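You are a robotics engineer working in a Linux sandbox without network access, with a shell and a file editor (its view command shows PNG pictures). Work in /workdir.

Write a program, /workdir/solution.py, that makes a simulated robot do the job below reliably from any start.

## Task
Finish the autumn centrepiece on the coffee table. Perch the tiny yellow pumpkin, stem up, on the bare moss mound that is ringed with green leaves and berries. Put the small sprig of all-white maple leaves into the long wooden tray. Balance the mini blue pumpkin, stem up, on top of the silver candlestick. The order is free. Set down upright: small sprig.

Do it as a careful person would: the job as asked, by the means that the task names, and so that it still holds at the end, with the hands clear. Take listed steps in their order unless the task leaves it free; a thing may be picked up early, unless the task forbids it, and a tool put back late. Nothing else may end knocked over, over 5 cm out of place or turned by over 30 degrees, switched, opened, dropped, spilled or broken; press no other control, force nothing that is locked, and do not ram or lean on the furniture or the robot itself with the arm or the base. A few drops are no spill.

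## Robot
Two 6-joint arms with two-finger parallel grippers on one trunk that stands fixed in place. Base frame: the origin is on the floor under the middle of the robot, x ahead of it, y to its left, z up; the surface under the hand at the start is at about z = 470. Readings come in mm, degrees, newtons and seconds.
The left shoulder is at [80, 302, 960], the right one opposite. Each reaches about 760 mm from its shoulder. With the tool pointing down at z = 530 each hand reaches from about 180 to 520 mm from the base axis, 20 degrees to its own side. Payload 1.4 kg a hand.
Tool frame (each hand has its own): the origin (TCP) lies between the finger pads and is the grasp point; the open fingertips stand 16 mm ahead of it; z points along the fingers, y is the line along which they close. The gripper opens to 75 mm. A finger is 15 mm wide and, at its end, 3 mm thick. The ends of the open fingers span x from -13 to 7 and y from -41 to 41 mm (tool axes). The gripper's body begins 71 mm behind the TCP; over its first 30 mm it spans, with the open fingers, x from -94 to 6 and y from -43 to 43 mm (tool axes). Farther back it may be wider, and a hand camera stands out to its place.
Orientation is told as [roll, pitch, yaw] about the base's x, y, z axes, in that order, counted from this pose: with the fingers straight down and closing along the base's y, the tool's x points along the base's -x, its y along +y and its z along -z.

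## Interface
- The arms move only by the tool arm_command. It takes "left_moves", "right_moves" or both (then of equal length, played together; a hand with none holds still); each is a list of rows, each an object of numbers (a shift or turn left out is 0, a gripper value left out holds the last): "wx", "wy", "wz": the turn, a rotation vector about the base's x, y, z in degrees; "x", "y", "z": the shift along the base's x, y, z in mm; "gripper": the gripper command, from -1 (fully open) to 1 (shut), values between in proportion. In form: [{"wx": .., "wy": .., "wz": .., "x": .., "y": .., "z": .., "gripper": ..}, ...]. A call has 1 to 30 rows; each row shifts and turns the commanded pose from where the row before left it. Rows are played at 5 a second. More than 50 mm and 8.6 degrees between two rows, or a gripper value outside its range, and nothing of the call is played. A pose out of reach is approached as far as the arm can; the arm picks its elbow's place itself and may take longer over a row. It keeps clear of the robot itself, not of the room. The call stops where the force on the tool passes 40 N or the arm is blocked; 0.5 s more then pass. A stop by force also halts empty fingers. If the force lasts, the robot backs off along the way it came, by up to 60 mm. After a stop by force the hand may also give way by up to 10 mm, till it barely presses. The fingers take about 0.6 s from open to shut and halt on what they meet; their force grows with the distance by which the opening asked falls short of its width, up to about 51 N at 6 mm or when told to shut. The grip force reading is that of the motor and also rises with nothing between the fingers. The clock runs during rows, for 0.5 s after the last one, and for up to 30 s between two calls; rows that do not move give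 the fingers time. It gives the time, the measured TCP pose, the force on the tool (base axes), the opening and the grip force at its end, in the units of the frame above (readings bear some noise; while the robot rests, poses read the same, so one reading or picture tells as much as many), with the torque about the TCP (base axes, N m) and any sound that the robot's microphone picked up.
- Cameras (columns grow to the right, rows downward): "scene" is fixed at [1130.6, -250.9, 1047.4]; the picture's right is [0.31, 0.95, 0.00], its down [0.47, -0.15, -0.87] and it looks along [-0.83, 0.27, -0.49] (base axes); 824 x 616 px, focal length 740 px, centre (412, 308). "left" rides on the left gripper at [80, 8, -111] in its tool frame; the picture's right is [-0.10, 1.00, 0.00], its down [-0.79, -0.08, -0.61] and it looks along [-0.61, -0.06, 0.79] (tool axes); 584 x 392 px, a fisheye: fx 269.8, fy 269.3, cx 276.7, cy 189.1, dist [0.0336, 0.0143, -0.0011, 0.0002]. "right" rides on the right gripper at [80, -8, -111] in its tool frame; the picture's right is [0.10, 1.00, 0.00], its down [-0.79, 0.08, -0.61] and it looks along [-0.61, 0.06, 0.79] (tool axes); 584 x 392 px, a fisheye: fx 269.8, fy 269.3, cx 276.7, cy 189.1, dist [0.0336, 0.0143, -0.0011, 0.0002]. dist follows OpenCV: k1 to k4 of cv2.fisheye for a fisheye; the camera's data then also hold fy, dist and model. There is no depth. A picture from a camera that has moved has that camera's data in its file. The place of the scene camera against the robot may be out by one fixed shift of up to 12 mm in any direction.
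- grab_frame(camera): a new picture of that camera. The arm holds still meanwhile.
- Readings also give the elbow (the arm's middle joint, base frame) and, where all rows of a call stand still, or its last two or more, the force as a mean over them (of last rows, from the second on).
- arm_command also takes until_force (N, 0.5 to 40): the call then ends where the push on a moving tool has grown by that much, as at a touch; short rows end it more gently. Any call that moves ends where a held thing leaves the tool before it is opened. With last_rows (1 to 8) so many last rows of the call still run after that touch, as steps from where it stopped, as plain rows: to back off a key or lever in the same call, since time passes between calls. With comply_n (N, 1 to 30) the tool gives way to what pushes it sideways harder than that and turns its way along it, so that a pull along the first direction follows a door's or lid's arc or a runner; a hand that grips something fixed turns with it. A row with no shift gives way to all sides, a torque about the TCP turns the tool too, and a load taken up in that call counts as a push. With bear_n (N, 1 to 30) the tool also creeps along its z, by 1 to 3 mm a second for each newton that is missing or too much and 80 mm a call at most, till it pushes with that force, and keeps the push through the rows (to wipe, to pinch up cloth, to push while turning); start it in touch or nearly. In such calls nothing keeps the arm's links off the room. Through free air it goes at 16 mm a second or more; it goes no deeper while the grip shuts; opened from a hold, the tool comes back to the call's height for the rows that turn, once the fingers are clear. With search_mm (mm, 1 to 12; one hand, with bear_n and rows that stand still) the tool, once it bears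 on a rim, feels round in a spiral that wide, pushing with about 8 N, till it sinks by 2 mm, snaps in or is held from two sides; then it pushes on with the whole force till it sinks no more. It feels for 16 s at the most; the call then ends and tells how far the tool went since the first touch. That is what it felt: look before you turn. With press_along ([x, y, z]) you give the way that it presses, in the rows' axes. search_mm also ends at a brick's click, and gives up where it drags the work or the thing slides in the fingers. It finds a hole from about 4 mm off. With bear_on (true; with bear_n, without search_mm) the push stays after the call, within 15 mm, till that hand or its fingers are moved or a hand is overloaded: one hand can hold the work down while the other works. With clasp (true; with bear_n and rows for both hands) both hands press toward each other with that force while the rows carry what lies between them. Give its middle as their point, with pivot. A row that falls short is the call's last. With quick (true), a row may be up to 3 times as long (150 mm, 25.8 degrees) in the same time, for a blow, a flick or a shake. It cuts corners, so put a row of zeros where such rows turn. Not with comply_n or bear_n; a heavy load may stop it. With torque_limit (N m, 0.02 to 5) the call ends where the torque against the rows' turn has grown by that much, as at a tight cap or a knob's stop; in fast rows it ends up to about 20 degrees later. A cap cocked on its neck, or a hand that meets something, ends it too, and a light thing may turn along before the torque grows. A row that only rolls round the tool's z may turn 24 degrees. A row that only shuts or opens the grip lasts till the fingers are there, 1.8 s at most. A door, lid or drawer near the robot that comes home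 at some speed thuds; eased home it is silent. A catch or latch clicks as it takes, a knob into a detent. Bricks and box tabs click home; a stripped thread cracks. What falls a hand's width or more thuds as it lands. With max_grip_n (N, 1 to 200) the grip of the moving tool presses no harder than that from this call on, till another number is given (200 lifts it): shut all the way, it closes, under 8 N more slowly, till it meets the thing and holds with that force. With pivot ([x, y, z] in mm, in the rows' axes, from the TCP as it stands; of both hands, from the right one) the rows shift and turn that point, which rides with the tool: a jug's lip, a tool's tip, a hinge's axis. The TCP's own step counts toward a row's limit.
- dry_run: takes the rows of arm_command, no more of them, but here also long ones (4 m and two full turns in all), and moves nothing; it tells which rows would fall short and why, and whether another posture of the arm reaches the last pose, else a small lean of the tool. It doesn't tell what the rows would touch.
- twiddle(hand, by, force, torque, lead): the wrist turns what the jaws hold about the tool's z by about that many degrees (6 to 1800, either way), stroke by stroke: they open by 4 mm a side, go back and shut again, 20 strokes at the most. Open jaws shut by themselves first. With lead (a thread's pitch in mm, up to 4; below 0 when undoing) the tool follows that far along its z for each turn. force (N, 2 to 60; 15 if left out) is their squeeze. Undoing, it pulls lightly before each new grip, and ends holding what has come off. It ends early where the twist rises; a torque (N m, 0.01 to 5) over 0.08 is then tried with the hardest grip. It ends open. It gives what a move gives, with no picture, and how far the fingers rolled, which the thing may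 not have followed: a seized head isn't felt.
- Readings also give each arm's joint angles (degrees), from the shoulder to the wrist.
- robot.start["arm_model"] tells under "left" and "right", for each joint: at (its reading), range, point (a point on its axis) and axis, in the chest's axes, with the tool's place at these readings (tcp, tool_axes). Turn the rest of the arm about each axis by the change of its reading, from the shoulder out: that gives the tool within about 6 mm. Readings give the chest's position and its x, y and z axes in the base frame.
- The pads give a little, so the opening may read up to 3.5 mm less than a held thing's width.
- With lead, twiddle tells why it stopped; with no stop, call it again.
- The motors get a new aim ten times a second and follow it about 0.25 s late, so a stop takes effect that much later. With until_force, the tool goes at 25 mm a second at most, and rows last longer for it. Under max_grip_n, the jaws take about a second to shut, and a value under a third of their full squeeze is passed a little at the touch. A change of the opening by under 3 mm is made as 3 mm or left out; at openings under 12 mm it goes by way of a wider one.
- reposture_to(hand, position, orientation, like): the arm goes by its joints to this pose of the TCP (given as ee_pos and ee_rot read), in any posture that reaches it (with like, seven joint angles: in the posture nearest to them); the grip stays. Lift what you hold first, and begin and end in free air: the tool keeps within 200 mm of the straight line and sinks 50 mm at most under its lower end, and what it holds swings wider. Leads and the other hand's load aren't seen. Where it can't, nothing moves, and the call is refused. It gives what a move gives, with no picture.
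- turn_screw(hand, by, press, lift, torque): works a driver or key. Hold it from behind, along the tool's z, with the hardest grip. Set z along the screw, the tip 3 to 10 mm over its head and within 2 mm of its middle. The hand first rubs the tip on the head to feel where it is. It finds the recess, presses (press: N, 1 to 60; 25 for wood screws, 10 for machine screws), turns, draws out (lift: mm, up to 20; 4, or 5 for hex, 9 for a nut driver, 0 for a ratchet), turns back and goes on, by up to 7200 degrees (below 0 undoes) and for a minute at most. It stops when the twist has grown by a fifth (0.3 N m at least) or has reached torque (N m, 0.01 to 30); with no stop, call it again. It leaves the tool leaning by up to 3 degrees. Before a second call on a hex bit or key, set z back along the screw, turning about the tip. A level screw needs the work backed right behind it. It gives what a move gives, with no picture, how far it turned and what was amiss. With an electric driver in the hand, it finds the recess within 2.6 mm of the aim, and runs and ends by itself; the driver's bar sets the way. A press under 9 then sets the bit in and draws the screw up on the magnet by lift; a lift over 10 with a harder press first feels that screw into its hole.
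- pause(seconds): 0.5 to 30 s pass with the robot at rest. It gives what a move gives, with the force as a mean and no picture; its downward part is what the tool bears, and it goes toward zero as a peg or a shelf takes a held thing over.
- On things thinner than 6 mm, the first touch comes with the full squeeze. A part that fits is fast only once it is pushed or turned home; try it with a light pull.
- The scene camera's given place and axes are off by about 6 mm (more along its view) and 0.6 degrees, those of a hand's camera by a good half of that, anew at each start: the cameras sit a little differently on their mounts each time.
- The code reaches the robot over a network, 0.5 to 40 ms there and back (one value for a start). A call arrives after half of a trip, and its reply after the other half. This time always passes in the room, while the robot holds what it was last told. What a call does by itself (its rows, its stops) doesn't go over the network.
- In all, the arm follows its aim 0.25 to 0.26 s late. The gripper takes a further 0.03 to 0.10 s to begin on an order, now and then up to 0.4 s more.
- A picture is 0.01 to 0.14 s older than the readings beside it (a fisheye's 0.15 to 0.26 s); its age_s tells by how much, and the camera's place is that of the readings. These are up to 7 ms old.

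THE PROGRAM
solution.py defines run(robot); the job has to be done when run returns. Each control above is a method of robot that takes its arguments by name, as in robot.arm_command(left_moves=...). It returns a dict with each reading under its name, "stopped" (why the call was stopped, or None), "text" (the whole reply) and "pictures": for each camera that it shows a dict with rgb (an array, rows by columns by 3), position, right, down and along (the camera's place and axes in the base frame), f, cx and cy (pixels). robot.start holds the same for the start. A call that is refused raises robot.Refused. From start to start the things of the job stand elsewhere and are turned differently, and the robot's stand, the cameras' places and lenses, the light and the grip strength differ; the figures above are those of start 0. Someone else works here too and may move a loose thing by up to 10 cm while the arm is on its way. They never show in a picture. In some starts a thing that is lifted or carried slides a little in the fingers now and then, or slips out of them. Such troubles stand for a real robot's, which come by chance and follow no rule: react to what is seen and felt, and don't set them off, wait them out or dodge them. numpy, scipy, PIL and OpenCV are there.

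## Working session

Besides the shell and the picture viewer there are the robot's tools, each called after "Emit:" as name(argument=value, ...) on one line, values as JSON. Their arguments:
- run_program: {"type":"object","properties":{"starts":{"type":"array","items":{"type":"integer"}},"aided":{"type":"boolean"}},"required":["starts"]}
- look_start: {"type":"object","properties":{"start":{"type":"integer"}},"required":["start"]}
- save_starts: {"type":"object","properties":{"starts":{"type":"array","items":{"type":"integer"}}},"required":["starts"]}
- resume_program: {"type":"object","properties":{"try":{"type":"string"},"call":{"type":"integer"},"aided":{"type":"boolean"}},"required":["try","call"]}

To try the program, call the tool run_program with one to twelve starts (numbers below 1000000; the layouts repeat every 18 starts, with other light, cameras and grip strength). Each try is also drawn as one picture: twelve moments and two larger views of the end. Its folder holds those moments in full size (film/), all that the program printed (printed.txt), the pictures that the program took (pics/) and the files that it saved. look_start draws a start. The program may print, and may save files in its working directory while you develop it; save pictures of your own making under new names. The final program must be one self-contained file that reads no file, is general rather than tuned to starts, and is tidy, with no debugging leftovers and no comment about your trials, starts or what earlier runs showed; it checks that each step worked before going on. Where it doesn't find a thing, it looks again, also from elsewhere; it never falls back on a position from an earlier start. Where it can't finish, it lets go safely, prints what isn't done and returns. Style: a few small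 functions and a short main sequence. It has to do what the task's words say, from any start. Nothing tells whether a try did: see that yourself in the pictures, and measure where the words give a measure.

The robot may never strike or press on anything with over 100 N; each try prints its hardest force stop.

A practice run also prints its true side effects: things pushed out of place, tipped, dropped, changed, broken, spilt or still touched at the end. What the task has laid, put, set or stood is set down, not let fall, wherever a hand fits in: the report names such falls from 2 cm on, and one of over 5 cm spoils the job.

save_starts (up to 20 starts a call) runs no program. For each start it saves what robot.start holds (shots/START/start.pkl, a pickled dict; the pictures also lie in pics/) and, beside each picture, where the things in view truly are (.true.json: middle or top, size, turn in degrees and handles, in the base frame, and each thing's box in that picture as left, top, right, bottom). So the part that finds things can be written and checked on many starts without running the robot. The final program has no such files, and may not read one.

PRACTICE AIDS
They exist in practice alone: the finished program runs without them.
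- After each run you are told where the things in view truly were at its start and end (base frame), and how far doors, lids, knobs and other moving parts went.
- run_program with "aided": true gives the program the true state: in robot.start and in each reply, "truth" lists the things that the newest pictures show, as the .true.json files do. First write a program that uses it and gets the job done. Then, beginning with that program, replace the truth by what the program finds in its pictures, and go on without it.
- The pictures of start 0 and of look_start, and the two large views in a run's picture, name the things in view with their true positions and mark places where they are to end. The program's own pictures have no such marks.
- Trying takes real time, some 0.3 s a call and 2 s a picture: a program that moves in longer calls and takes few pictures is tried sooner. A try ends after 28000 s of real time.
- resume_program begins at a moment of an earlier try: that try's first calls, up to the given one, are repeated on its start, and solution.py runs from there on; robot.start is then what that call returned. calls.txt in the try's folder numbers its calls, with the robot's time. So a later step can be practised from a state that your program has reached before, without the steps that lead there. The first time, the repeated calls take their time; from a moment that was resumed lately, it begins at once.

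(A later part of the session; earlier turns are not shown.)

```bash
cd /workdir && ls src dev && cat dev/mk.sh && wc -l src/*.py && cat src/a_geometry.py src/b_arm.py src/c_view.py
```

```text
dev:
_sol.py
a1.py
a2.py
a3.py
a4.py
a5.py
a6.py
a7.py
a8.py
base.py
cam.py
carve.py
colors.pkl
colors.py
colors2.py
cu.py
drop.py
drop_sprig.py
errfit.py
errs.pkl
ex1.py
ex2.py
ex3.py
ex4.py
firsts.py
kin.py
lib.py
list.py
mk.sh
mkset.py
mont.py
moundviews.pkl
ms.py
ms2.py
ms3.py
ms4.py
ms5.py
ms6.py
nc.sh
obs.pkl
obs8.pkl
p_step.py
p_survey.py
pv.py
sets.py
show.py
show2.py
skew.py
sprigviews.pkl
t.py
t_all.py
t_c33.py
t_cal.py
t_cal2.py
t_cal3.py
t_calls.py
t_col.py
t_col2.py
t_det.py
t_drop.py
t_end.py
t_err.py
t_fing.py
t_first.py
t_fr.py
t_glob.py
t_grey.py
t_hand.py
t_hand2.py
t_lag.py
t_lie.py
t_lm.py
t_log.sh
t_map.py
t_marg.py
t_mound.py
t_mound2.py
t_moves.py
t_nc.py
t_nc2.py
t_obs.py
t_obs3.py
t_outl.py
t_plan.py
t_play.py
t_play2.py
t_pv.py
t_reach.py
t_reach2.py
t_rel.py
t_rim.py
t_rim2.py
t_seen.py
t_shape.py
t_skew.py
t_slide.py
t_slide2.py
t_sp.py
t_sp2.py
t_sprig1.py
t_sprig2.py
t_sprigway.py
t_stem0.py
t_stem1.py
t_sup.py
t_table.py
t_tc.py
t_td.py
t_td2.py
t_td3.py
t_tip0.py
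t_tip1.py
t_tip2.py
t_tray.py
t_trayfit.py
t_trk.py
t_truth.py
t_why.py
t_why2.py
t_wood.py
t_wood2.py
t_wood3.py
t_x.py
t_yaw.py
tap.py
truepose.py

src:
a_geometry.py
b_arm.py
c_view.py
d_things.py
e_calib.py
f_routes.py
g_scene.py
h_plan.py
i_job.py
#!/bin/bash
cd /workdir; cat src/*.py "$@" > solution.py; python -c "import ast;ast.parse(open('solution.py').read())"
  116 src/a_geometry.py
  143 src/b_arm.py
  136 src/c_view.py
  337 src/d_things.py
   59 src/e_calib.py
   77 src/f_routes.py
  138 src/g_scene.py
   75 src/h_plan.py
  129 src/i_job.py
 1210 total
"""Finish the autumn centrepiece: white sprig into the tray, yellow pumpkin onto the
moss mound, blue pumpkin onto the candlestick.

The hand cameras are first calibrated on the fingers and the tray. Each thing is then
found by its colour, measured by its outline, carried on a route that is checked
against everything seen, and set down under the camera's eye.
Lengths are in mm, angles in degrees, poses are 4 x 4 matrices in the base frame.
"""
from collections import namedtuple
from itertools import product

import cv2
import numpy as np
from scipy.ndimage import map_coordinates
from scipy.spatial import cKDTree
from scipy.spatial.transform import Rotation


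class Trouble(Exception):
    """A step did not work out."""


# ---------------------------------------------------------------- geometry

X, Y, Z = np.eye(3)
TOOL_DOWN = np.diag([-1.0, 1.0, -1.0, 1.0])


def unit(v):
    return v / (np.linalg.norm(v, axis=-1, keepdims=True) + 1e-9)


def frame(origin=(0, 0, 0), axes=np.eye(3)):
    pose = np.eye(4)
    pose[:3, :3], pose[:3, 3] = axes, origin
    return pose


def turn(rotation_vector):
    return frame(axes=cv2.Rodrigues(np.radians(np.asarray(rotation_vector, float)))[0])


def carried(pose, points):
    return np.asarray(points) @ pose[:3, :3].T + pose[:3, 3]


def nudged(pose, change):
    """The pose shifted by change[:3] and turned about its origin by change[3:]."""
    return frame(pose[:3, 3] + change[:3], turn(change[3:])[:3, :3] @ pose[:3, :3])


def backed(pose, way):
    return pose @ frame(-way * Z)


def raised(pose, way):
    return frame(way * Z) @ pose


def upright(pose):
    return frame(pose[:3, 3]) @ turn(bearing(pose[:3, 0])[0] * Z)


def change_between(start, end):
    rotation = Rotation.from_matrix(end[:3, :3] @ start[:3, :3].T)
    return np.r_[end[:3, 3] - start[:3, 3], rotation.as_rotvec(degrees=True)]


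def distance(start, end):
    return np.linalg.norm(end[:3, 3] - start[:3, 3])


def line(start, end, step):
    """Poses along the straight way from start to end, without the start."""
    change = change_between(start, end)
    count = int(max(distance(start, end) / step, np.linalg.norm(change[3:]) / 7)) + 1
    return [nudged(start, change * (k + 1) / count) for k in range(count)]


def leaning(yaw, tilt):
    """Tool axes that face the way of yaw, the fingers swung forward by tilt."""
    return pointing(yaw, -tilt) @ TOOL_DOWN


def pointing(yaw, tilt):
    """Axes whose z is tilted from upright toward the way of yaw."""
    return turn(yaw * Z) @ turn(tilt * Y)


def bearing(way):
    """The yaw and tilt of a direction."""
    return np.degrees([np.arctan2(way[1], way[0]), np.arctan2(np.hypot(way[0], way[1]), way[2])])


def ring(radius, height, count=12):
    angle = np.arange(count) * 2 * np.pi / count
    return np.c_[radius * np.cos(angle), radius * np.sin(angle), np.full(count, height)]


def lathe(profile, count=12):
    return np.vstack([ring(radius, height, count) for radius, height in profile])


def lattice(*ranges):
    return np.stack(np.meshgrid(*ranges, indexing="ij"), -1).reshape(-1, len(ranges))


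def silhouette(points, eye):
    """40 points on the outline of a convex body as seen from eye, the upper half first, and the way outward."""
    ahead = unit(points.mean(0) - eye)
    side = unit(np.cross(ahead, Z))
    outward = ring(1, 0, 40) @ np.array([side, np.cross(side, ahead), ahead])
    rays = (points - eye) / ((points - eye) @ ahead)[:, None]
    return points[np.argmax(rays @ outward.T, axis=0)], outward


# ---------------------------------------------------------------- arms

UPPER_ARM, FOREARM, FOREARM_KINK, WRIST_LINK = 264.0, 252.2, 13.76, 74.0
WRIST_TO_TCP = np.array([44.0, 0.0, 166.3])
RESTING = (350, 300, 800)
JOINT_SAG, USUAL_LEVERS = np.array([0.0, 1.0, 0.6, 1.2, -1.2, 0.0]), np.array([0.0, 0.7, 0.7, 0.0, 0.0, 0.0])
JOINT_PLAY = np.array([0.25, 0.75, 0.25, 0.25, 0.3, 0.3])
FULL_OPENING = 75.0


class Arm:
    """One arm. Its poses are true ones: the readings with the joint errors taken out."""

    def __init__(self, robot, side):
        self.robot, self.side, self.reading = robot, side, robot.start
        self.sign = 1 if side == "left" else -1
        self.base = np.array([60.0, 300.0 * self.sign, robot.start["chest position"][2]])
        self.joint_errors, self.lead = np.zeros(6), np.zeros(6)
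        self.miss, self.base_error = np.zeros(3), np.zeros(3)
        ahead = unit(np.array([-0.609, -0.060 * self.sign, 0.791]))
        right = unit(np.array([-0.097 * self.sign, 0.995, 0.0]))
        axes = np.array([right, np.cross(ahead, right), ahead]).T
        self.mount = frame([80.5, 7.8 * self.sign, -110.8], axes)
        self.mount_error = np.zeros(3)
        rgb = robot.start["pictures"][side]["rgb"].astype(np.float32)
        self.grey = (rgb[335:365, 230:340].mean((0, 1)) + rgb[300:320, 190:370].mean((0, 1))) / 2
        self.load, self.hold = None, None

    def angles(self, pose):
        """Joint angles for a tool pose; out of reach, the elbow is straight."""
        cross = pose[:3, 3] - pose[:3, :3] @ WRIST_TO_TCP - self.base - self.base_error
        swing = np.degrees(np.arctan2(cross[1], cross[0]))
        tool = turn(-swing * Z)[:3, :3] @ pose[:3, :3]
        tilt = np.arctan2(tool[0, 2], -tool[2, 2])
        out = np.hypot(cross[0], cross[1]) - 20 - WRIST_LINK * np.sin(tilt)
        up = cross[2] + WRIST_LINK * np.cos(tilt)
        cosine = (out ** 2 + up ** 2 - UPPER_ARM ** 2 - FOREARM ** 2) / (2 * UPPER_ARM * FOREARM)
        elbow = np.arccos(np.clip(cosine, -1, 1))
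        shoulder = np.arctan2(out, up) - np.arctan2(FOREARM * np.sin(elbow), UPPER_ARM + FOREARM * np.cos(elbow))
        front = np.array([np.cos(tilt), 0, np.sin(tilt)]) @ tool
        pitch = np.pi - tilt - shoulder - elbow - np.radians(FOREARM_KINK)
        side, roll = np.arcsin(tool[1, 2]), np.arctan2(front[1], -front[0])
        return np.r_[swing, np.degrees([shoulder, elbow, pitch, side, roll])]

    def linkage(self, angles):
        """Tool pose for joint angles, and a point on each joint's axis."""
        axes = [Z, Y, Y, Y, -X, Z]
        links = [20 * X, UPPER_ARM * Z, FOREARM * Z, WRIST_LINK * Z, 0 * Z, WRIST_TO_TCP]
        pose, points = frame(self.base + self.base_error), []
        for axis, angle, link in zip(axes, angles + [0, 0, 0, FOREARM_KINK, 0, 0], links):
            points.append(pose[:3, 3])
            pose = pose @ turn(angle * axis) @ frame(link)
        return pose, np.array(points)

    def errors(self, angles):
        """By how much the true joint angles exceed the read ones: a joint sags the more, the more level its link."""
        slopes = np.r_[0, np.cumsum(angles[1:4]) + [0, 0, FOREARM_KINK], angles[4], 0]
        return self.joint_errors + JOINT_SAG * (np.sin(np.radians(slopes)) - USUAL_LEVERS)

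    def corrected(self, pose):
        """The true pose for a read one."""
        angles = self.angles(frame(self.base_error) @ pose)
        return self.linkage(angles + self.errors(angles))[0]

    def assume(self, joint_errors, miss):
        """Take on joint errors, and the error of the base that leaves the resting hand off by just miss."""
        rest = frame(np.multiply(RESTING, [1, self.sign, 1])) @ TOOL_DOWN
        self.joint_errors, self.miss, self.base_error = joint_errors, miss, np.zeros(3)
        self.base_error = miss - (self.corrected(rest) - rest)[:3, 3]

    @property
    def pose(self):
        axes = Rotation.from_euler("xyz", self.reading[self.side + "_ee_rot"], degrees=True).as_matrix()
        return self.corrected(frame(self.reading[self.side + "_ee_pos"], axes) @ TOOL_DOWN)

    @property
    def opening(self):
        return self.reading[self.side + "_width"]

    def command(self, rows, **options):
        for first in range(0, len(rows), 30):
            try:
                self.reading = self.robot.arm_command(**{self.side + "_moves": rows[first:first + 30]}, **options)
            except self.robot.Refused as refusal:
                raise Trouble(f"a move of the {self.side} arm was refused: {refusal}")
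            stopped = self.reading["stopped"] or ""
            if self.load and (self.opening < self.load.width / 2 or "left the tool" in stopped):
                thing, self.load = self.load, None
                raise Trouble(f"the {thing.name} slipped out of the fingers")
            if stopped:
                raise Trouble(f"the {self.side} arm was stopped: {stopped}")

    def follow(self, poses, tolerance=25):
        """Go through the poses and come to rest; tells by how much the hand's aim was shifted.

        Each joint's aim leads it by the play that friction gives it.
        """
        path = [self.angles(pose) for pose in [self.pose, *poses]]
        leads = [self.lead]
        for before, after in zip(path, path[1:]):
            leads.append(np.clip(leads[-1] + 4 * JOINT_PLAY * (after - before), -JOINT_PLAY, JOINT_PLAY))
        aims = [self.linkage(angles - self.errors(angles) + lead)[0] for angles, lead in zip(path, leads)]
        aims = aims[:1] + [pose for a, b in zip(aims, aims[1:]) for pose in line(a, b, 40)]
        self.command([dict(zip(("x", "y", "z", "wx", "wy", "wz"), change_between(a, b).tolist()))
                      for a, b in zip(aims, aims[1:])] + [{}])
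        self.lead = np.clip(path[-1] + leads[-1] - self.angles(self.pose), -JOINT_PLAY, JOINT_PLAY)
        if distance(self.pose, poses[-1]) > tolerance:
            raise Trouble(f"the {self.side} arm did not get where it was sent")
        return (aims[-1] - aims[0])[:3, 3]

    def move(self, target, step):
        self.follow(line(self.pose, target, step), tolerance=12)

    def edge_to(self, target):
        """Work off in small steps what a move has left."""
        for _ in range(5):
            if distance(self.pose, target) > 2:
                self.move(nudged(self.pose, change_between(self.pose, target) / 2), step=2)

    def touch_down(self, target):
        """Sink in small steps, keeping over the target, until the load stands and holds the hand up.

        The higher above the target, the clearer that has to be felt. Then stop pressing.
        """
        held_up = pressed = 0
        height = (self.pose - target)[2, 3]
        while held_up < np.clip(1.5 + height / 2, 2, 4.5) and pressed < 6 + max(height, 0):
            if height < -20:
                raise Trouble(f"the {self.load.name} met nothing to stand on")
            step = change_between(self.pose, target) * [0.4, 0.4, 0, 0.4, 0.4, 0.4] - [0, 0, 2, 0, 0, 0]
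            asked = -self.follow([nudged(self.pose, step)])[2]
            sunk = height - (self.pose - target)[2, 3]
            height -= sunk
            held_up, pressed = max(held_up + 1.8 - sunk, 0), max(pressed + asked - sunk, 0)
        self.command([{"z": max(held_up, pressed) + 2}])

    def grip(self, opening, force=20):
        self.command([{"gripper": 1 - 2 * opening / FULL_OPENING}, {}], max_grip_n=force)

    def look(self):
        return View(self, self.robot.grab_frame(camera=self.side)["pictures"][self.side])


# ---------------------------------------------------------------- pictures

# log(green / red), log(green / blue) and log(brightness), all against the gripper's grey
COLOURS = {
    "table": (-0.29, -0.03, -0.9), "sheen": (-0.16, -0.03, -0.2), "wood": (-0.10, 0.16, 0.3),
    "cone": (-0.26, 0.21, -0.35), "moss": (0.01, 0.30, 0.1), "pale": (-0.035, 0.04, 0.4),
    "green": (0.12, 0.14, 1.0), "blue": (0.42, -0.17, 0.2), "yellow": (-0.10, 0.54, 0.85),
}
TABLE_COLOURS = ["table", "sheen"]
FINGER = np.array([[5, 0, 16], [-4, 0, 16], [7, 2, 13], [7, 0, -65], [7, 27, -65], [-60, 0, -65], [-60, 25, -65]])
PALM = lattice([-94, 8], np.linspace(-65, 65, 5), [-125, -62])


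def sample(image, pixels):
    return map_coordinates(image, [pixels[..., 1], pixels[..., 0]], order=1, mode="nearest")


class View:
    """A picture of a hand camera: where it was taken, its colours and what the hand hides."""

    def __init__(self, arm, picture):
        self.arm, self.lens = arm, picture
        axes = np.array([picture["right"], picture["down"], picture["along"]]).T
        self.read_pose = frame(picture["position"], axes) @ np.linalg.inv(arm.mount)
        self.settle()
        self.develop()
        self.free = np.zeros(self.rgb.shape[:2], np.uint8)
        cv2.circle(self.free, (round(picture["cx"]), round(picture["cy"])), 290, 1, -1)
        self.free[:3], self.free[:, :3] = 0, 0
        finger = FINGER + Y * arm.opening / 2
        for part in (PALM, finger, finger * [1, -1, 1]):
            self.hide(carried(self.hand, part))

    def develop(self):
        """Balance the picture by the camera's grey, and map how likely each pixel is to be of each named colour."""
        rgb, level = self.lens["rgb"] / self.arm.grey, self.arm.grey.mean()
        self.rgb = cv2.GaussianBlur(rgb, (0, 0), 0.8)
        red, green, blue = cv2.split(np.log(cv2.GaussianBlur(rgb, (0, 0), 1.5) * level + 6))
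        shade = np.dstack([green - red, green - blue, green - np.log(level + 6)])
        misfit = np.array([np.square((shade - c) / [0.05, 0.05, 0.6]).sum(2) for c in COLOURS.values()], np.float32)
        likeness = np.exp((misfit.min(0) - misfit) / 2)
        self.colours = dict(zip(COLOURS, likeness / likeness.sum(0)))

    def hide(self, points):
        """Leave out the part of the picture that a convex body covers."""
        outline = cv2.convexHull(np.int32(self.project(points)))
        cv2.fillConvexPoly(self.free, outline, 0)
        cv2.polylines(self.free, [outline], True, 0, 7)

    def settle(self):
        """Work out where hand and camera were, by the arm's present calibration."""
        self.hand = self.arm.corrected(self.read_pose)
        self.camera = self.hand @ frame(self.arm.mount_error) @ self.arm.mount

    def project(self, points):
        camera, lens = self.camera, self.lens
        ray = (points - camera[:3, 3]) @ camera[:3, :3]
        off_axis = np.hypot(ray[..., 0], ray[..., 1]) + 1e-9
        angle = np.arctan2(off_axis, ray[..., 2])
        scale = angle * np.polyval([*lens["dist"][::-1], 1], angle ** 2) / off_axis
        return ray[..., :2] * scale[..., None] * [lens["f"], lens["fy"]] + [lens["cx"], lens["cy"]]

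    def value(self, image, pixels):
        column, row = np.moveaxis(np.clip(pixels + 0.5, 0, np.array(image.shape[1::-1]) - 1).astype(int), -1, 0)
        return image[row, column]


def colour_share(views, colours, points):
    """How much of the given colours the views show at each group of points (groups, points, 3)."""
    shown, seen = 0.0, 0.0
    for view in views:
        pixels = view.project(points)
        free = view.value(view.free, pixels)
        shown += (view.value(sum(view.colours[c] for c in colours), pixels) * free).mean(-1)
        seen += free.mean(-1)
    return shown / (seen + 0.1)


def edge_shifts(image, pixels, normals, reach):
    """How far along its normal each pixel has an edge, and how strong that is.

    A one-channel image has to fall outward there; in a colour image any step counts.
    """
    steps = np.arange(-reach - 1.5, reach + 1.6, 0.5)
    spots = pixels[:, None] + steps[:, None] * normals[:, None]
    sideways = (normals[:, ::-1] * [1.5, -1.5])[:, None]
    profiles = np.array([sum(sample(channel, spots + k * sideways) for k in (-1, 0, 1)) / 3
                         for channel in cv2.split(image)])
    drops = profiles[..., :-6] - profiles[..., 6:]
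    strength = drops[0] if len(drops) == 1 else np.linalg.norm(drops, axis=0)
    shifts = steps[3:-3]
    best = np.argmax(strength * np.exp(-0.5 * (shifts / (1.2 * reach)) ** 2), axis=1)
    return shifts[best], np.maximum(strength[np.arange(len(best)), best], 0)


def fit(outlines, start, spread, reaches, guess=None):
    """Adjust parameters until a model's outlines lie on the edges in the pictures.

    outlines(x) lists (image, mask, pixels, normals). Returns the parameters and the share
    of the visible outline that found its edge.
    """
    start, spread = np.asarray(start, float), np.asarray(spread, float)
    x = start if guess is None else guess
    for reach in reaches:
        parts = outlines(x)
        pixels, normals = (np.vstack([part[k] for part in parts]) for k in (2, 3))
        seen = np.concatenate([sample(mask, p) for _, mask, p, _ in parts]) > 0
        shifts, strength = np.hstack([edge_shifts(image, p, n, reach) for image, _, p, n in parts])
        if seen.sum() < 8:
            return start, 0.0
        trust = seen * np.minimum(strength / (np.median(strength[seen]) + 1e-6), 1)
        slopes = np.array([((np.vstack([part[2] for part in outlines(x + step)]) - pixels) * normals).sum(1) / 0.05
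                           for step in np.diag(spread * 0.05)]).T
        step = np.zeros(len(x))
        for _ in range(8):
            weighted = slopes.T * trust / (1 + ((shifts - slopes @ step) / (0.25 * reach)) ** 2)
            step = np.linalg.solve(weighted @ slopes + np.eye(len(x)), weighted @ shifts + (start - x) / spread)
        x = x + step * spread
    return x, np.mean(abs(shifts - slopes @ step)[seen] < 1.5)


def traced(view, image, points, outward, mask=None):
    """One entry for fit: an outline in space as it lies in a view."""
    pixels = view.project(points)
    ahead = unit(points - view.camera[:3, 3])
    along = view.project(points + np.cross(ahead, outward)) - pixels
    return image, view.free if mask is None else mask, pixels, unit(along[:, ::-1] * [1, -1])


def traced_edge(view, image, start, end, outward, count, mask=None):
    """The same for a straight edge; outward tells roughly which side is outside."""
    points = np.linspace(start, end, 2 * count + 1)[1::2]
    across = unit(np.cross(points - view.camera[:3, 3], end - start))
    return traced(view, image, points, across * np.sign(across @ outward)[:, None], mask)
```

```bash
cd /workdir && cat src/d_things.py src/e_calib.py src/f_routes.py
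```

```text
# ---------------------------------------------------------------- things

TABLE_HEIGHT = 470.0


def veins(leaves, shares):
    """Points part of the way from each leaf's foot, which is given first, to its tips."""
    feet, tips = leaves[:, :1], leaves[:, 1:]
    return np.vstack([(feet + share * (tips - feet)).reshape(-1, 3) for share in shares])


def stances_at(spots, attitude=np.eye(4)):
    """Poses on the spots, turned every way."""
    return [frame(spot) @ turn(yaw * Z) @ attitude for spot in spots for yaw in range(0, 360, 10)]


class Thing:
    """Something round, made of convex bodies that are given as (radius, height) profiles.

    It is searched for by its colours and measured by its outline, in a picture that is
    tinted to bring it out. Its pose has its origin in the middle of its foot.
    """

    def __init__(self, name, colours, tint, profiles, bulk=()):
        self.name, self.colours, self.tint = name, colours, tint
        self.pose, self.found = np.eye(4), False
        self.bodies = [lathe(profile, 60) for profile in profiles]
        self.cloud = lathe([point for profile in (*profiles, bulk) for point in profile], 20)
        self.height = np.vstack(self.bodies)[:, 2].max()
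        self.inside, self.outside = (np.vstack([body.mean(0) + scale * (body - body.mean(0))[::len(body) // 30 + 1]
                                                for body in self.bodies]) for scale in (0.8, 1.5))

    @property
    def place(self):
        return self.pose[:3, 3]

    @property
    def top(self):
        return self.place + self.height * Z

    def perches(self):
        """How a load may stand on it."""
        return stances_at([self.top])

    def tinted(self, view):
        return view.rgb if self.tint is None else view.rgb @ np.float32(self.tint)

    def outlines(self, view, image, pose):
        return [traced(view, image, *silhouette(carried(pose, body), view.camera[:3, 3])) for body in self.bodies]

    def all_outlines(self, views, images, pose):
        return [part for view, image in zip(views, images) for part in self.outlines(view, image, pose)]

    def in_sight(self, view):
        """Whether the view leaves enough of its outline free to measure it."""
        return sum(sample(mask, pixels).sum() for _, mask, pixels, _ in self.outlines(view, None, self.pose)) >= 10

    def search(self, views, places, doubts=0):
        """Take the one of the places where the views show its colours best, if any does."""
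        inside, outside = (points @ self.pose[:3, :3].T for points in (self.inside, self.outside))
        score = colour_share(views, self.colours, places[:, None] + inside) - doubts
        places, score = places[score > 0.2], score[score > 0.2]
        score -= 0.7 * colour_share(views, self.colours, places[:, None] + outside)
        if score.max(initial=0) < 0.2:
            return False
        self.pose = frame(places[score.argmax()], self.pose[:3, :3])
        return True

    def measure(self, views, spread):
        """Shift it along its axes until its outline fits the views; tells how much of the outline does."""
        images = [self.tinted(view) for view in views]
        shift, match = fit(lambda x: self.all_outlines(views, images, self.pose @ frame(x)),
                           np.zeros(3), spread, (10, 7, 5, 3, 3))
        self.pose = self.pose @ frame(shift)
        return match

    def find(self, views, places):
        """Look for it on all the places; where it was before counts a little more."""
        before = self.pose = upright(self.pose)
        doubts = np.minimum(np.linalg.norm(places - self.place, axis=1) / 1500, 0.1) * self.place.any()
        self.found = self.search(views, places, doubts) and self.measure(views, [8, 8, 2]) > 0.25
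        if not self.found:
            self.pose = before
        return self.found

    def track(self, views, reach=(40, 40, 0), spread=(4, 4, 3)):
        """Bring its place up to date from close views; in the newest it should be about the same."""
        before, shifts = self.pose, lattice(*(np.arange(-way, way + 1, 2) for way in reach))
        if self.search(views[-1:], carried(before, shifts), np.linalg.norm(shifts, axis=1) / 100):
            fits = []
            for self.pose in (self.pose, before):
                self.measure(views, spread)
                fits.append((self.measure(views[-1:], np.divide(spread, 8)), self.pose))
            match, self.pose = max(fits, key=lambda entry: entry[0])
            if match > 0.3 and distance(before, self.pose) < 25:
                return
        self.pose = before
        raise Trouble(f"the {self.name} is not where it should be")


class Cargo(Thing):
    """A thing to be carried. Its grips are hand poses in its own frame, each with a drawback."""

    def __init__(self, middle, *description):
        super().__init__(*description)
        self.middle, self.attempts, self.tried = middle * Z, 0, []
        self.lifted = self.placed = self.tipped = False
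        self.rest_pose = self.pose

    def turned(self, axes):
        """Its pose if it were turned about the middle of its body to have these axes."""
        return frame(carried(self.pose, self.middle)) @ axes @ frame(-self.middle)

    def stances(self):
        """The poses that it may be said to have now."""
        return stances_at([self.place]) if self.round else [self.pose]

    def grips(self):
        """When it lies tipped over, it is held round its middle, the fingers closing across its axis."""
        if not self.tipped:
            return self.upright_grips
        yaw, middle = bearing(self.pose[:3, 2])[0], frame(carried(self.pose, self.middle))
        axes = ([leaning(yaw, tilt) for tilt in (-44, -37, -30, -20, 0, 15, 30)]
                + [leaning(yaw + 180, tilt) for tilt in (0, 20, 30, 37, 44, 51)])
        return [(np.linalg.inv(self.pose) @ middle @ hand @ frame([2, 0, -6]), 0) for hand in axes]

    def seated(self, grip):
        """What becomes of a grip when the fingers shut."""
        return grip

    def attitude(self, righting=False):
        """Its pose over a spot: as it was found, or turned up so far that it will settle on its foot."""
        if not self.tipped:
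            return np.eye(4)
        axes = self.rest_pose[:3, :3]
        angle = righting * np.clip(bearing(axes[:, 2])[1] - 28, 55, 87)
        pose = turn(angle * unit(np.cross(axes[:, 2], Z))) @ frame(axes=axes)
        return raised(pose, -carried(pose, self.cloud)[:, 2].min())


class Pumpkin(Cargo):
    """It is held round its middle, with the fingertips reaching past that by bite."""

    FAINT_STEM = 0.2
    force, overhang = 18, np.empty((0, 3))

    def __init__(self, name, colour, tint, radius, height, bite, release):
        angle = np.radians(np.arange(-85, 86, 10))
        profile = np.c_[radius * np.cos(angle) ** 0.75, height / 2 * (1 + np.sign(angle) * abs(np.sin(angle)) ** 0.75)]
        super().__init__(height / 2, name, [colour], tint, [profile], [(4, height + 10)])
        self.width, self.opening, self.release = 2 * radius, 2 * radius + 14, release
        self.upright_grips = [(frame(self.middle) @ leaning(0, tilt) @ frame([2, 0, bite - 16]), (tilt - 12) ** 2 / 150)
                              for tilt in (-12, 0, 12, 20, 27, 33, 38, 43, 47, 51)]

    @property
    def round(self):
        return not self.tipped

    def stem_contrast(self, views, pose):
        """How much the stem stands out from the skin round it, in the views that look onto its top."""
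        stem, skin = carried(pose, ring(1.5, self.height - 2)), carried(pose, ring(13, self.height - 4))
        contrasts = []
        for view in views:
            facing = unit(view.camera[:3, 3] - stem[0]) @ pose[:3, 2] > 0.4
            if facing and colour_share([view], self.colours, skin) > 0.55:
                at_stem, at_skin = (sample(self.tinted(view), view.project(points)) for points in (stem, skin))
                contrasts.append(1 - at_stem.min() / np.median(at_skin))
        return np.median(contrasts) if contrasts else self.FAINT_STEM

    def lying_pose(self, views):
        """Its outline tells the line of its axis; the stem, or else its weight, tells which end is the top."""
        images, fits = [self.tinted(view) for view in views], []
        for yaw in range(0, 180, 45):
            def posed(change):
                return frame(change[:3]) @ self.turned(turn(change[3:]) @ pointing(yaw, 90))

            change, match = fit(lambda x: self.all_outlines(views, images, posed(x)),
                                np.zeros(6), [6, 6, 6, 50, 50, 50], (7, 5, 5, 3, 3, 3))
            fits.append((match, posed(change)))
        self.pose = max(fits, key=lambda entry: entry[0])[1]
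        ends = [self.turned(pointing(*bearing(sign * self.pose[:3, 2]))) for sign in (1, -1)]
        return max(ends, key=lambda pose: self.stem_contrast(views, pose) - pose[2, 2]
                   + colour_share(views, ["cone", "wood"], carried(pose, ring(1.5, self.height + 5))))

    def find(self, views, places):
        if super().find(views, places):
            self.tipped = self.lifted and self.stem_contrast(views, self.pose) < self.FAINT_STEM
            if self.tipped:
                self.pose = self.rest_pose = self.lying_pose(views)
        return self.found


class Sprig(Cargo):
    """A moss dome with three stiff leaves. It is held by the tallest leaf."""

    release, round = 14, False
    # the foot of each leaf's blade and its three main tips
    LEAVES = np.array([[(-30.5, -3.5, 77), (-33.5, 8.5, 124), (-64.5, -10.5, 91), (0.5, 2.5, 92)],
                       [(6.5, -2, 67), (14.5, 11.5, 109), (35.5, -15.5, 84), (-21.5, 13.5, 82)],
                       [(38.5, 6.5, 52), (46.5, 21.5, 78), (58.5, -1.5, 64), (17.5, 20.5, 59)]])
    PINCH, PINCH_NORMAL = np.array([-40.5, -1, 97]), unit(np.array([-0.195, 0.937, -0.29]))
    # tilt and spin in which it comes to rest if it falls over: on its leaves' faces or on their edges
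    RESTS = [*product((90, 105), (75, 90, 105, 255, 270, 285)), (65, 0), (65, 180)]

    def __init__(self):
        super().__init__(22, "white sprig", ["moss"], (-0.6, 1.6, -1.0),
                         [[(23.5, 5), (23.5, 20), (20.5, 33), (13, 44), (3, 49)]], [(35, 3)])
        self.bodies.append(lathe([(34, 1), (34, 4)], 60))
        self.cloud = np.vstack([self.cloud, veins(self.LEAVES, np.linspace(0, 1, 5))])
        self.upright_grips = [(self.pinch(angle, side, skew), (angle - 20) ** 2 / 300 + 2.5 * skew)
                              for skew, angle, side in product((0, 12, 21), (-15, 0, 15, 30, 45, 60), (1, -1))]

    def pinch(self, angle, side, skew):
        """A grip on the leaf, swung by angle in the leaf's plane and by skew out of it."""
        level = unit(np.cross(self.PINCH_NORMAL, Z))
        ahead = carried(turn(-angle * self.PINCH_NORMAL), np.cross(self.PINCH_NORMAL, level))
        across = side * self.PINCH_NORMAL
        axes = np.array([np.cross(across, ahead), across, ahead]).T
        return frame(self.PINCH) @ turn(skew * level) @ frame(axes=axes) @ frame([3, 0, -2])

    def seated(self, grip):
        """The fingers turn and shift the leaf until it lies flat between them."""
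        if self.tipped:
            return grip
        across = grip[:3, 1] * np.sign(grip[:3, 1] @ self.PINCH_NORMAL)
        shift = (self.PINCH - grip[:3, 3]) @ across * across
        return nudged(grip, np.r_[shift, np.degrees(np.cross(across, self.PINCH_NORMAL))])

    def track(self, views):
        """When it lies, the hand sees it from one end, which tells little about the way along its axis."""
        super().track(views, spread=(4, 4, 0.1 if self.tipped else 3))

    def leaves_seen(self, views, poses):
        """How well each pose puts its leaves where the views are pale, with nothing pale just beyond their tips."""
        on_leaves, beyond = (colour_share(views, ["pale"], np.array([carried(pose, points) for pose in poses]))
                             for points in (veins(self.LEAVES, (0.25, 0.5, 0.7, 0.85)), veins(self.LEAVES, (1.3, 1.5))))
        return on_leaves - 0.6 * beyond

    def find(self, views, places):
        """The dome tells where it is. Unless it was set down just there, the leaves tell how it stands or lies."""
        before = self.pose
        if not super().find(views, places) or (self.placed and not self.tipped and distance(before, self.pose) < 18):
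            return self.found
        standing = [self.pose @ turn(yaw * Z) for yaw in range(0, 360, 2)]
        lying = [self.turned(pointing(yaw, tilt) @ turn(spin * Z))
                 for yaw, (tilt, spin) in product(range(0, 360, 6), self.RESTS)]
        score, lying_score = self.leaves_seen(views, standing), self.leaves_seen(views, lying)
        self.tipped = self.lifted and lying_score.max() > score.max() + 0.07
        self.found = self.tipped or score.max() > 0.18
        if self.tipped:
            self.pose = self.rest_pose = lying[lying_score.argmax()]
            self.measure(views, [6, 6, 6])
            self.width, self.opening, self.force, self.overhang = 47, 63, 18, np.empty((0, 3))
        else:
            self.pose = standing[np.convolve(np.tile(score, 3), np.hanning(9), "same")[180:360].argmax()]
            self.width, self.opening, self.force, self.overhang = 1.5, 44, 45, self.cloud
        return self.found


class Mound(Thing):
    """A flat top of moss in a ring of leaves and berries; its y points to the tray's near end."""

    LEAVES = np.array([[(9, -33, 77), (64, -18, 80), (33, -77, 120), (-19, -68, 98)],
                       [(9, -33, 77), (40, -10, 68), (-16, -36, 74), (-21, -52, 83)],
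                       [(22, 25, 70), (40, 14, 85), (48, 47, 115), (16, 70, 90)],
                       [(-5, 50, 55), (-20, 75, 80), (-5, 92, 80), (10, 75, 85)],
                       [(-26, -14, 55), (-45, 10, 52), (-60, -28, 68), (-25, -45, 52)]])

    def __init__(self):
        super().__init__("moss mound", ["moss"], (-0.3, 1.6, -1.3), [[(27.3, 65)]], [(35, 10), (35, 35)])
        self.cloud = np.vstack([self.cloud, veins(self.LEAVES, np.linspace(0, 1, 7))])

    def perches(self):
        """Only so do the fingers come down in the gaps between its leaves."""
        return [self.pose @ frame(self.height * Z) @ turn(yaw * Z) for yaw in np.r_[-60:-9:10, 120:171:10]]

    def outlines(self, view, image, pose):
        """Its far edge and its flanks: the near edge has moss behind it."""
        points, outward = silhouette(carried(pose, self.bodies[0]), view.camera[:3, 3])
        return [traced(view, image, points[np.r_[-2:23]], outward[np.r_[-2:23]])]


class Tray:
    """The long wooden tray; its pose has its origin under its middle."""

    HALF, RIM, FLOOR = np.array([104.5, 351.0, 0.0]), 41.0, 8.0
    FLOOR_COLOUR = np.array([1.52, 1.40, 1.18])
    name, pose = "wooden tray", None

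    def tinted(self, view):
        return view.rgb @ np.float32([-0.3, 1.6, -1.0])

    def outlines(self, view, image, pose):
        """The foot of the walls that face the camera and the top of the others."""
        eye = carried(np.linalg.inv(pose), view.camera[:3, 3])
        parts = []
        for out, along, count in [(X, Y, 36), (-X, Y, 36), (Y, X, 12), (-Y, X, 12)]:
            facing = (eye - out * self.HALF) @ out > 0
            middle = out * self.HALF + (0 if facing else self.RIM) * Z
            ends = carried(pose, [middle - along * self.HALF, middle + along * self.HALF])
            parts.append(traced_edge(view, image, *ends, pose[:3, :3] @ (out + (-Z if facing else Z)), count))
        return parts

    def border(self, margin, height, step):
        x, y, _ = self.HALF + margin
        return np.vstack([lattice([-x, x], np.arange(-y, y + 1, step), [height]),
                          lattice(np.arange(-x, x + 1, step), [-y, y], [height])])

    def search(self, views):
        """Look for an oblong that hides the table's colour."""
        places = lattice(np.arange(350, 800, 12), np.arange(-400, 400, 12), [TABLE_HEIGHT])
        best = 0.25
        for yaw in range(-20, 21, 5):
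            inner, outer = (colour_share(views, TABLE_COLOURS,
                                         places[:, None] + carried(turn(yaw * Z), self.border(margin, 25, 80)))
                            for margin in (-22, 28))
            if max(outer - inner) > best:
                best, self.pose = max(outer - inner), frame(places[np.argmax(outer - inner)]) @ turn(yaw * Z)
        return self.pose is not None

    def depth(self, points):
        """How far inside its outline points lie, seen from above."""
        return (self.HALF - abs(carried(np.linalg.inv(self.pose), points)))[..., :2].min(-1)

    def floor(self, step, margin=30):
        x, y, _ = self.HALF - margin
        return carried(self.pose, lattice(np.arange(-x, x + 1, step), np.arange(-y, y + 1, step), [self.FLOOR]))

    def map(self, views):
        """Points on its walls and in its contents, which are taken to be about as tall as wide."""
        spots = self.floor(7, 14) + 22 * Z
        filled = colour_share(views, ["pale", "green", "moss", "cone"], spots[:, None]) > 0.6
        tops = np.minimum(cKDTree(spots[~filled]).query(spots)[0] * 3.2, 118)
        layers = [spots[filled & (tops >= rise)] + rise * Z for rise in range(-14, 119, 12)]
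        return np.vstack([*layers, carried(self.pose, self.border(-4, self.RIM, 8))])


# ---------------------------------------------------------------- calibration

# the outline of an open finger as its camera sees it: start, end and the way outward
FINGER_EDGES = [((-3.9, 37.5, 16), (-18.9, 37.5, 0), -Y), ((-18.9, 37.5, 0), (-34.1, 37.5, -25), -Y),
                ((7, 38.9, 13), (7, 44.8, -16), Y), ((7, 44.8, -16), (7, 57.3, -45), Y),
                ((5.1, 37.7, 16), (5.1, 38.7, 16), X + Z)]
# how large the errors of an arm's six joints and its miss at rest may be
ARM_SPREAD = [0.3, 0.2, 0.3, 2.5, 2.5, 2.5, 1.0, 1.0, 1.0]


def calibrate_mount(arm, views):
    """Find how the camera sits on the hand from the open fingers: they are grey in every view."""
    stack = np.array([view.rgb for view in views])
    fingers = -np.minimum(abs(np.diff(stack, axis=3)).sum(3).mean(0) + 0.5 * stack[..., 1].std(0), 0.45)
    view, everywhere = views[0], np.ones(fingers.shape)

    def outlines(shift):
        arm.mount_error = shift
        view.settle()
        return [traced_edge(view, fingers, *carried(view.hand, np.array([start, end]) * mirror),
                            view.hand[:3, :3] @ (mirror * out), 10, everywhere)
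                for start, end, out in FINGER_EDGES for mirror in (np.ones(3), np.array([1, -1, 1]))]

    outlines(fit(outlines, np.zeros(3), [2, 2, 2.5], (16, 12, 8, 5, 3, 3))[0])


def calibrate_colours(arm, views, tray):
    """Shift the camera's grey toward what the tray's floor tells: the table may lie in another light than the hand."""
    floors = [(view, view.project(tray.floor(8))) for view in views]
    shown = np.vstack([view.value(view.rgb, pixels)[view.value(view.free, pixels) > 0] for view, pixels in floors])
    if len(shown) > 200:
        arm.grey *= (np.median(shown, axis=0) / tray.FLOOR_COLOUR) ** 0.6
        for view in views:
            view.develop()


def calibrate_joints(arms, views, marks, tinted, reaches):
    """Fit the arms' errors and the places of the marks, which stand on the table, to all views."""
    images = [[tinted(mark, view) for mark in marks] for view in views]
    poses = [mark.pose @ frame((TABLE_HEIGHT - mark.pose[2, 3]) * Z) for mark in marks]

    def outlines(x):
        for arm, errors in zip(arms, x[:18].reshape(2, 9)):
            arm.assume(errors[:6], errors[6:])
        for mark, pose, shift in zip(marks, poses, x[20:].reshape(-1, 2)):
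            mark.pose = frame([*shift, x[18]]) @ pose @ turn(x[19] * Z)
        for view in views:
            view.settle()
        return [part for view, row in zip(views, images) for mark, image in zip(marks, row)
                for part in mark.outlines(view, image, mark.pose)]

    spread = 2 * ARM_SPREAD + [0.5, 5] + [50, 50] * len(marks)
    guess = np.zeros(len(spread))
    guess[:18] = np.ravel([[*arm.joint_errors, *arm.miss] for arm in arms])
    x, match = fit(outlines, 0 * guess, spread, reaches, guess)
    outlines(x)
    return match


# ---------------------------------------------------------------- routes

JOINT_RANGES = np.array([[-140, 140], [-80, 114], [20, 155], [-84, 84], [-84, 84], [-114, 114]])
CROSSBAR_MIDDLE, CROSSBAR_HALF, COLUMN_RADIUS = np.array([20, 0, 826]), np.array([140, 420, 31]), 85

# balls (x, y, z, radius) that fill a finger, from its pad on, and the rest of the hand
FINGER_BALLS = np.array([[x, radius, z, radius] for z, back, radius in [(13, -10, 3), (0, -16, 4), (-16, -26, 6),
                                                                        (-34, -38, 9), (-54, -48, 13)]
                         for x in np.linspace(7 - radius, back, 3)])
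BODY_BALLS = np.array([[x, y, -90, 21] for x in (-12, -44, -76) for y in (-50, -17, 17, 50)]
                      + [[80, 0, -111, 22], [45, 0, -125, 22], [-44, 0, -130, 48], [-44, 0, -170, 50]])


def ease(arm, pose):
    """The arm's least margin to its joint limits (degrees) and to the robot's trunk (mm)."""
    angles = arm.angles(pose)
    margin = min((angles - JOINT_RANGES[:, 0]).min(), (JOINT_RANGES[:, 1] - angles).min())
    if margin < 0:
        return margin
    joints = arm.linkage(angles)[1]
    parts = np.vstack([joints[2:4].mean(0), joints[3:5], carried(pose, [[80, 0, -111], [-44, 0, -90], [0, 0, 0]])])
    to_crossbar = np.linalg.norm(np.maximum(abs(parts - CROSSBAR_MIDDLE) - CROSSBAR_HALF, 0), axis=1)
    to_column = np.hypot(parts[:, 0], parts[:, 1]) - COLUMN_RADIUS
    return min(margin, (np.minimum(to_crossbar, to_column) - [50, 70, 65, 40, 80, 50]).min())


def balls_for(opening, load=np.empty((0, 3))):
    """Balls that fill the hand and its load, in the tool frame."""
    finger = FINGER_BALLS + [0, opening / 2, 0, 0]
    return np.vstack([finger, finger * [1, -1, 1, 1], BODY_BALLS, np.c_[load, np.zeros(len(load))]])


def hand_balls(arm):
    return balls_for(arm.opening, carried(arm.hold, arm.load.cloud)) if arm.load else balls_for(arm.opening)


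def gaps(obstacles, pose, balls):
    """The room round each ball. The table is flat and well known, so it may be passed closer."""
    centres = carried(pose, balls[:, :3])
    above_table = centres[:, 2] - balls[:, 3] - TABLE_HEIGHT
    return np.minimum(obstacles.query(centres, distance_upper_bound=100)[0] - balls[:, 3], 3 * above_table + 12)


def swing(arm, start, end):
    """Poses on the way from start to end if the joints turn evenly."""
    first, last = arm.angles(start), arm.angles(end)
    count = int(np.max(abs(last - first) / [3, 3, 4, 5, 5, 5])) + 2
    return [arm.linkage(angles)[0] for angles in np.linspace(first, last, count)[1:]]


def way_up(arm, pose, height):
    """Poses from a pose up to a height, stepping forward where the robot's crossbar is in the way."""
    way, least = [pose], min(ease(arm, pose), 0) - 3
    while way[-1][2, 3] < height - 1 and way[-1][0, 3] < pose[0, 3] + 100:
        higher = raised(way[-1], min(height - way[-1][2, 3], 20))
        way.append(higher if ease(arm, higher) > least else frame(15 * X) @ way[-1])
    return way


def travel(arm, goal, obstacles):
    """Go up, across and down to the goal: with a load as low as leaves room, without one high."""
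    start, balls, best, least = arm.pose, hand_balls(arm), None, 20
    ends = [(end[:2, 3], gaps(obstacles, end, balls).min()) for end in (start, goal)]
    for height in TABLE_HEIGHT + (np.r_[0:330:25] if arm.load else np.r_[200:330:25, 175:0:-25]):
        up, down = way_up(arm, start, height), way_up(arm, goal, height)[::-1]
        route = up + up[-1:] + swing(arm, up[-1], down[0]) + down
        lack = max(min(35, *(room - 3 + 0.3 * np.linalg.norm(pose[:2, 3] - end) for end, room in ends))
                   - gaps(obstacles, pose, balls).min() for pose in route)
        if lack < least and min(ease(arm, pose) for pose in route) > min(ease(arm, start), 0) - 5:
            best, least = route, lack - 2
        if least < 0:
            break
    if not best:
        raise Trouble(f"there is no free way for the {arm.side} arm")
    arm.follow(best)
```

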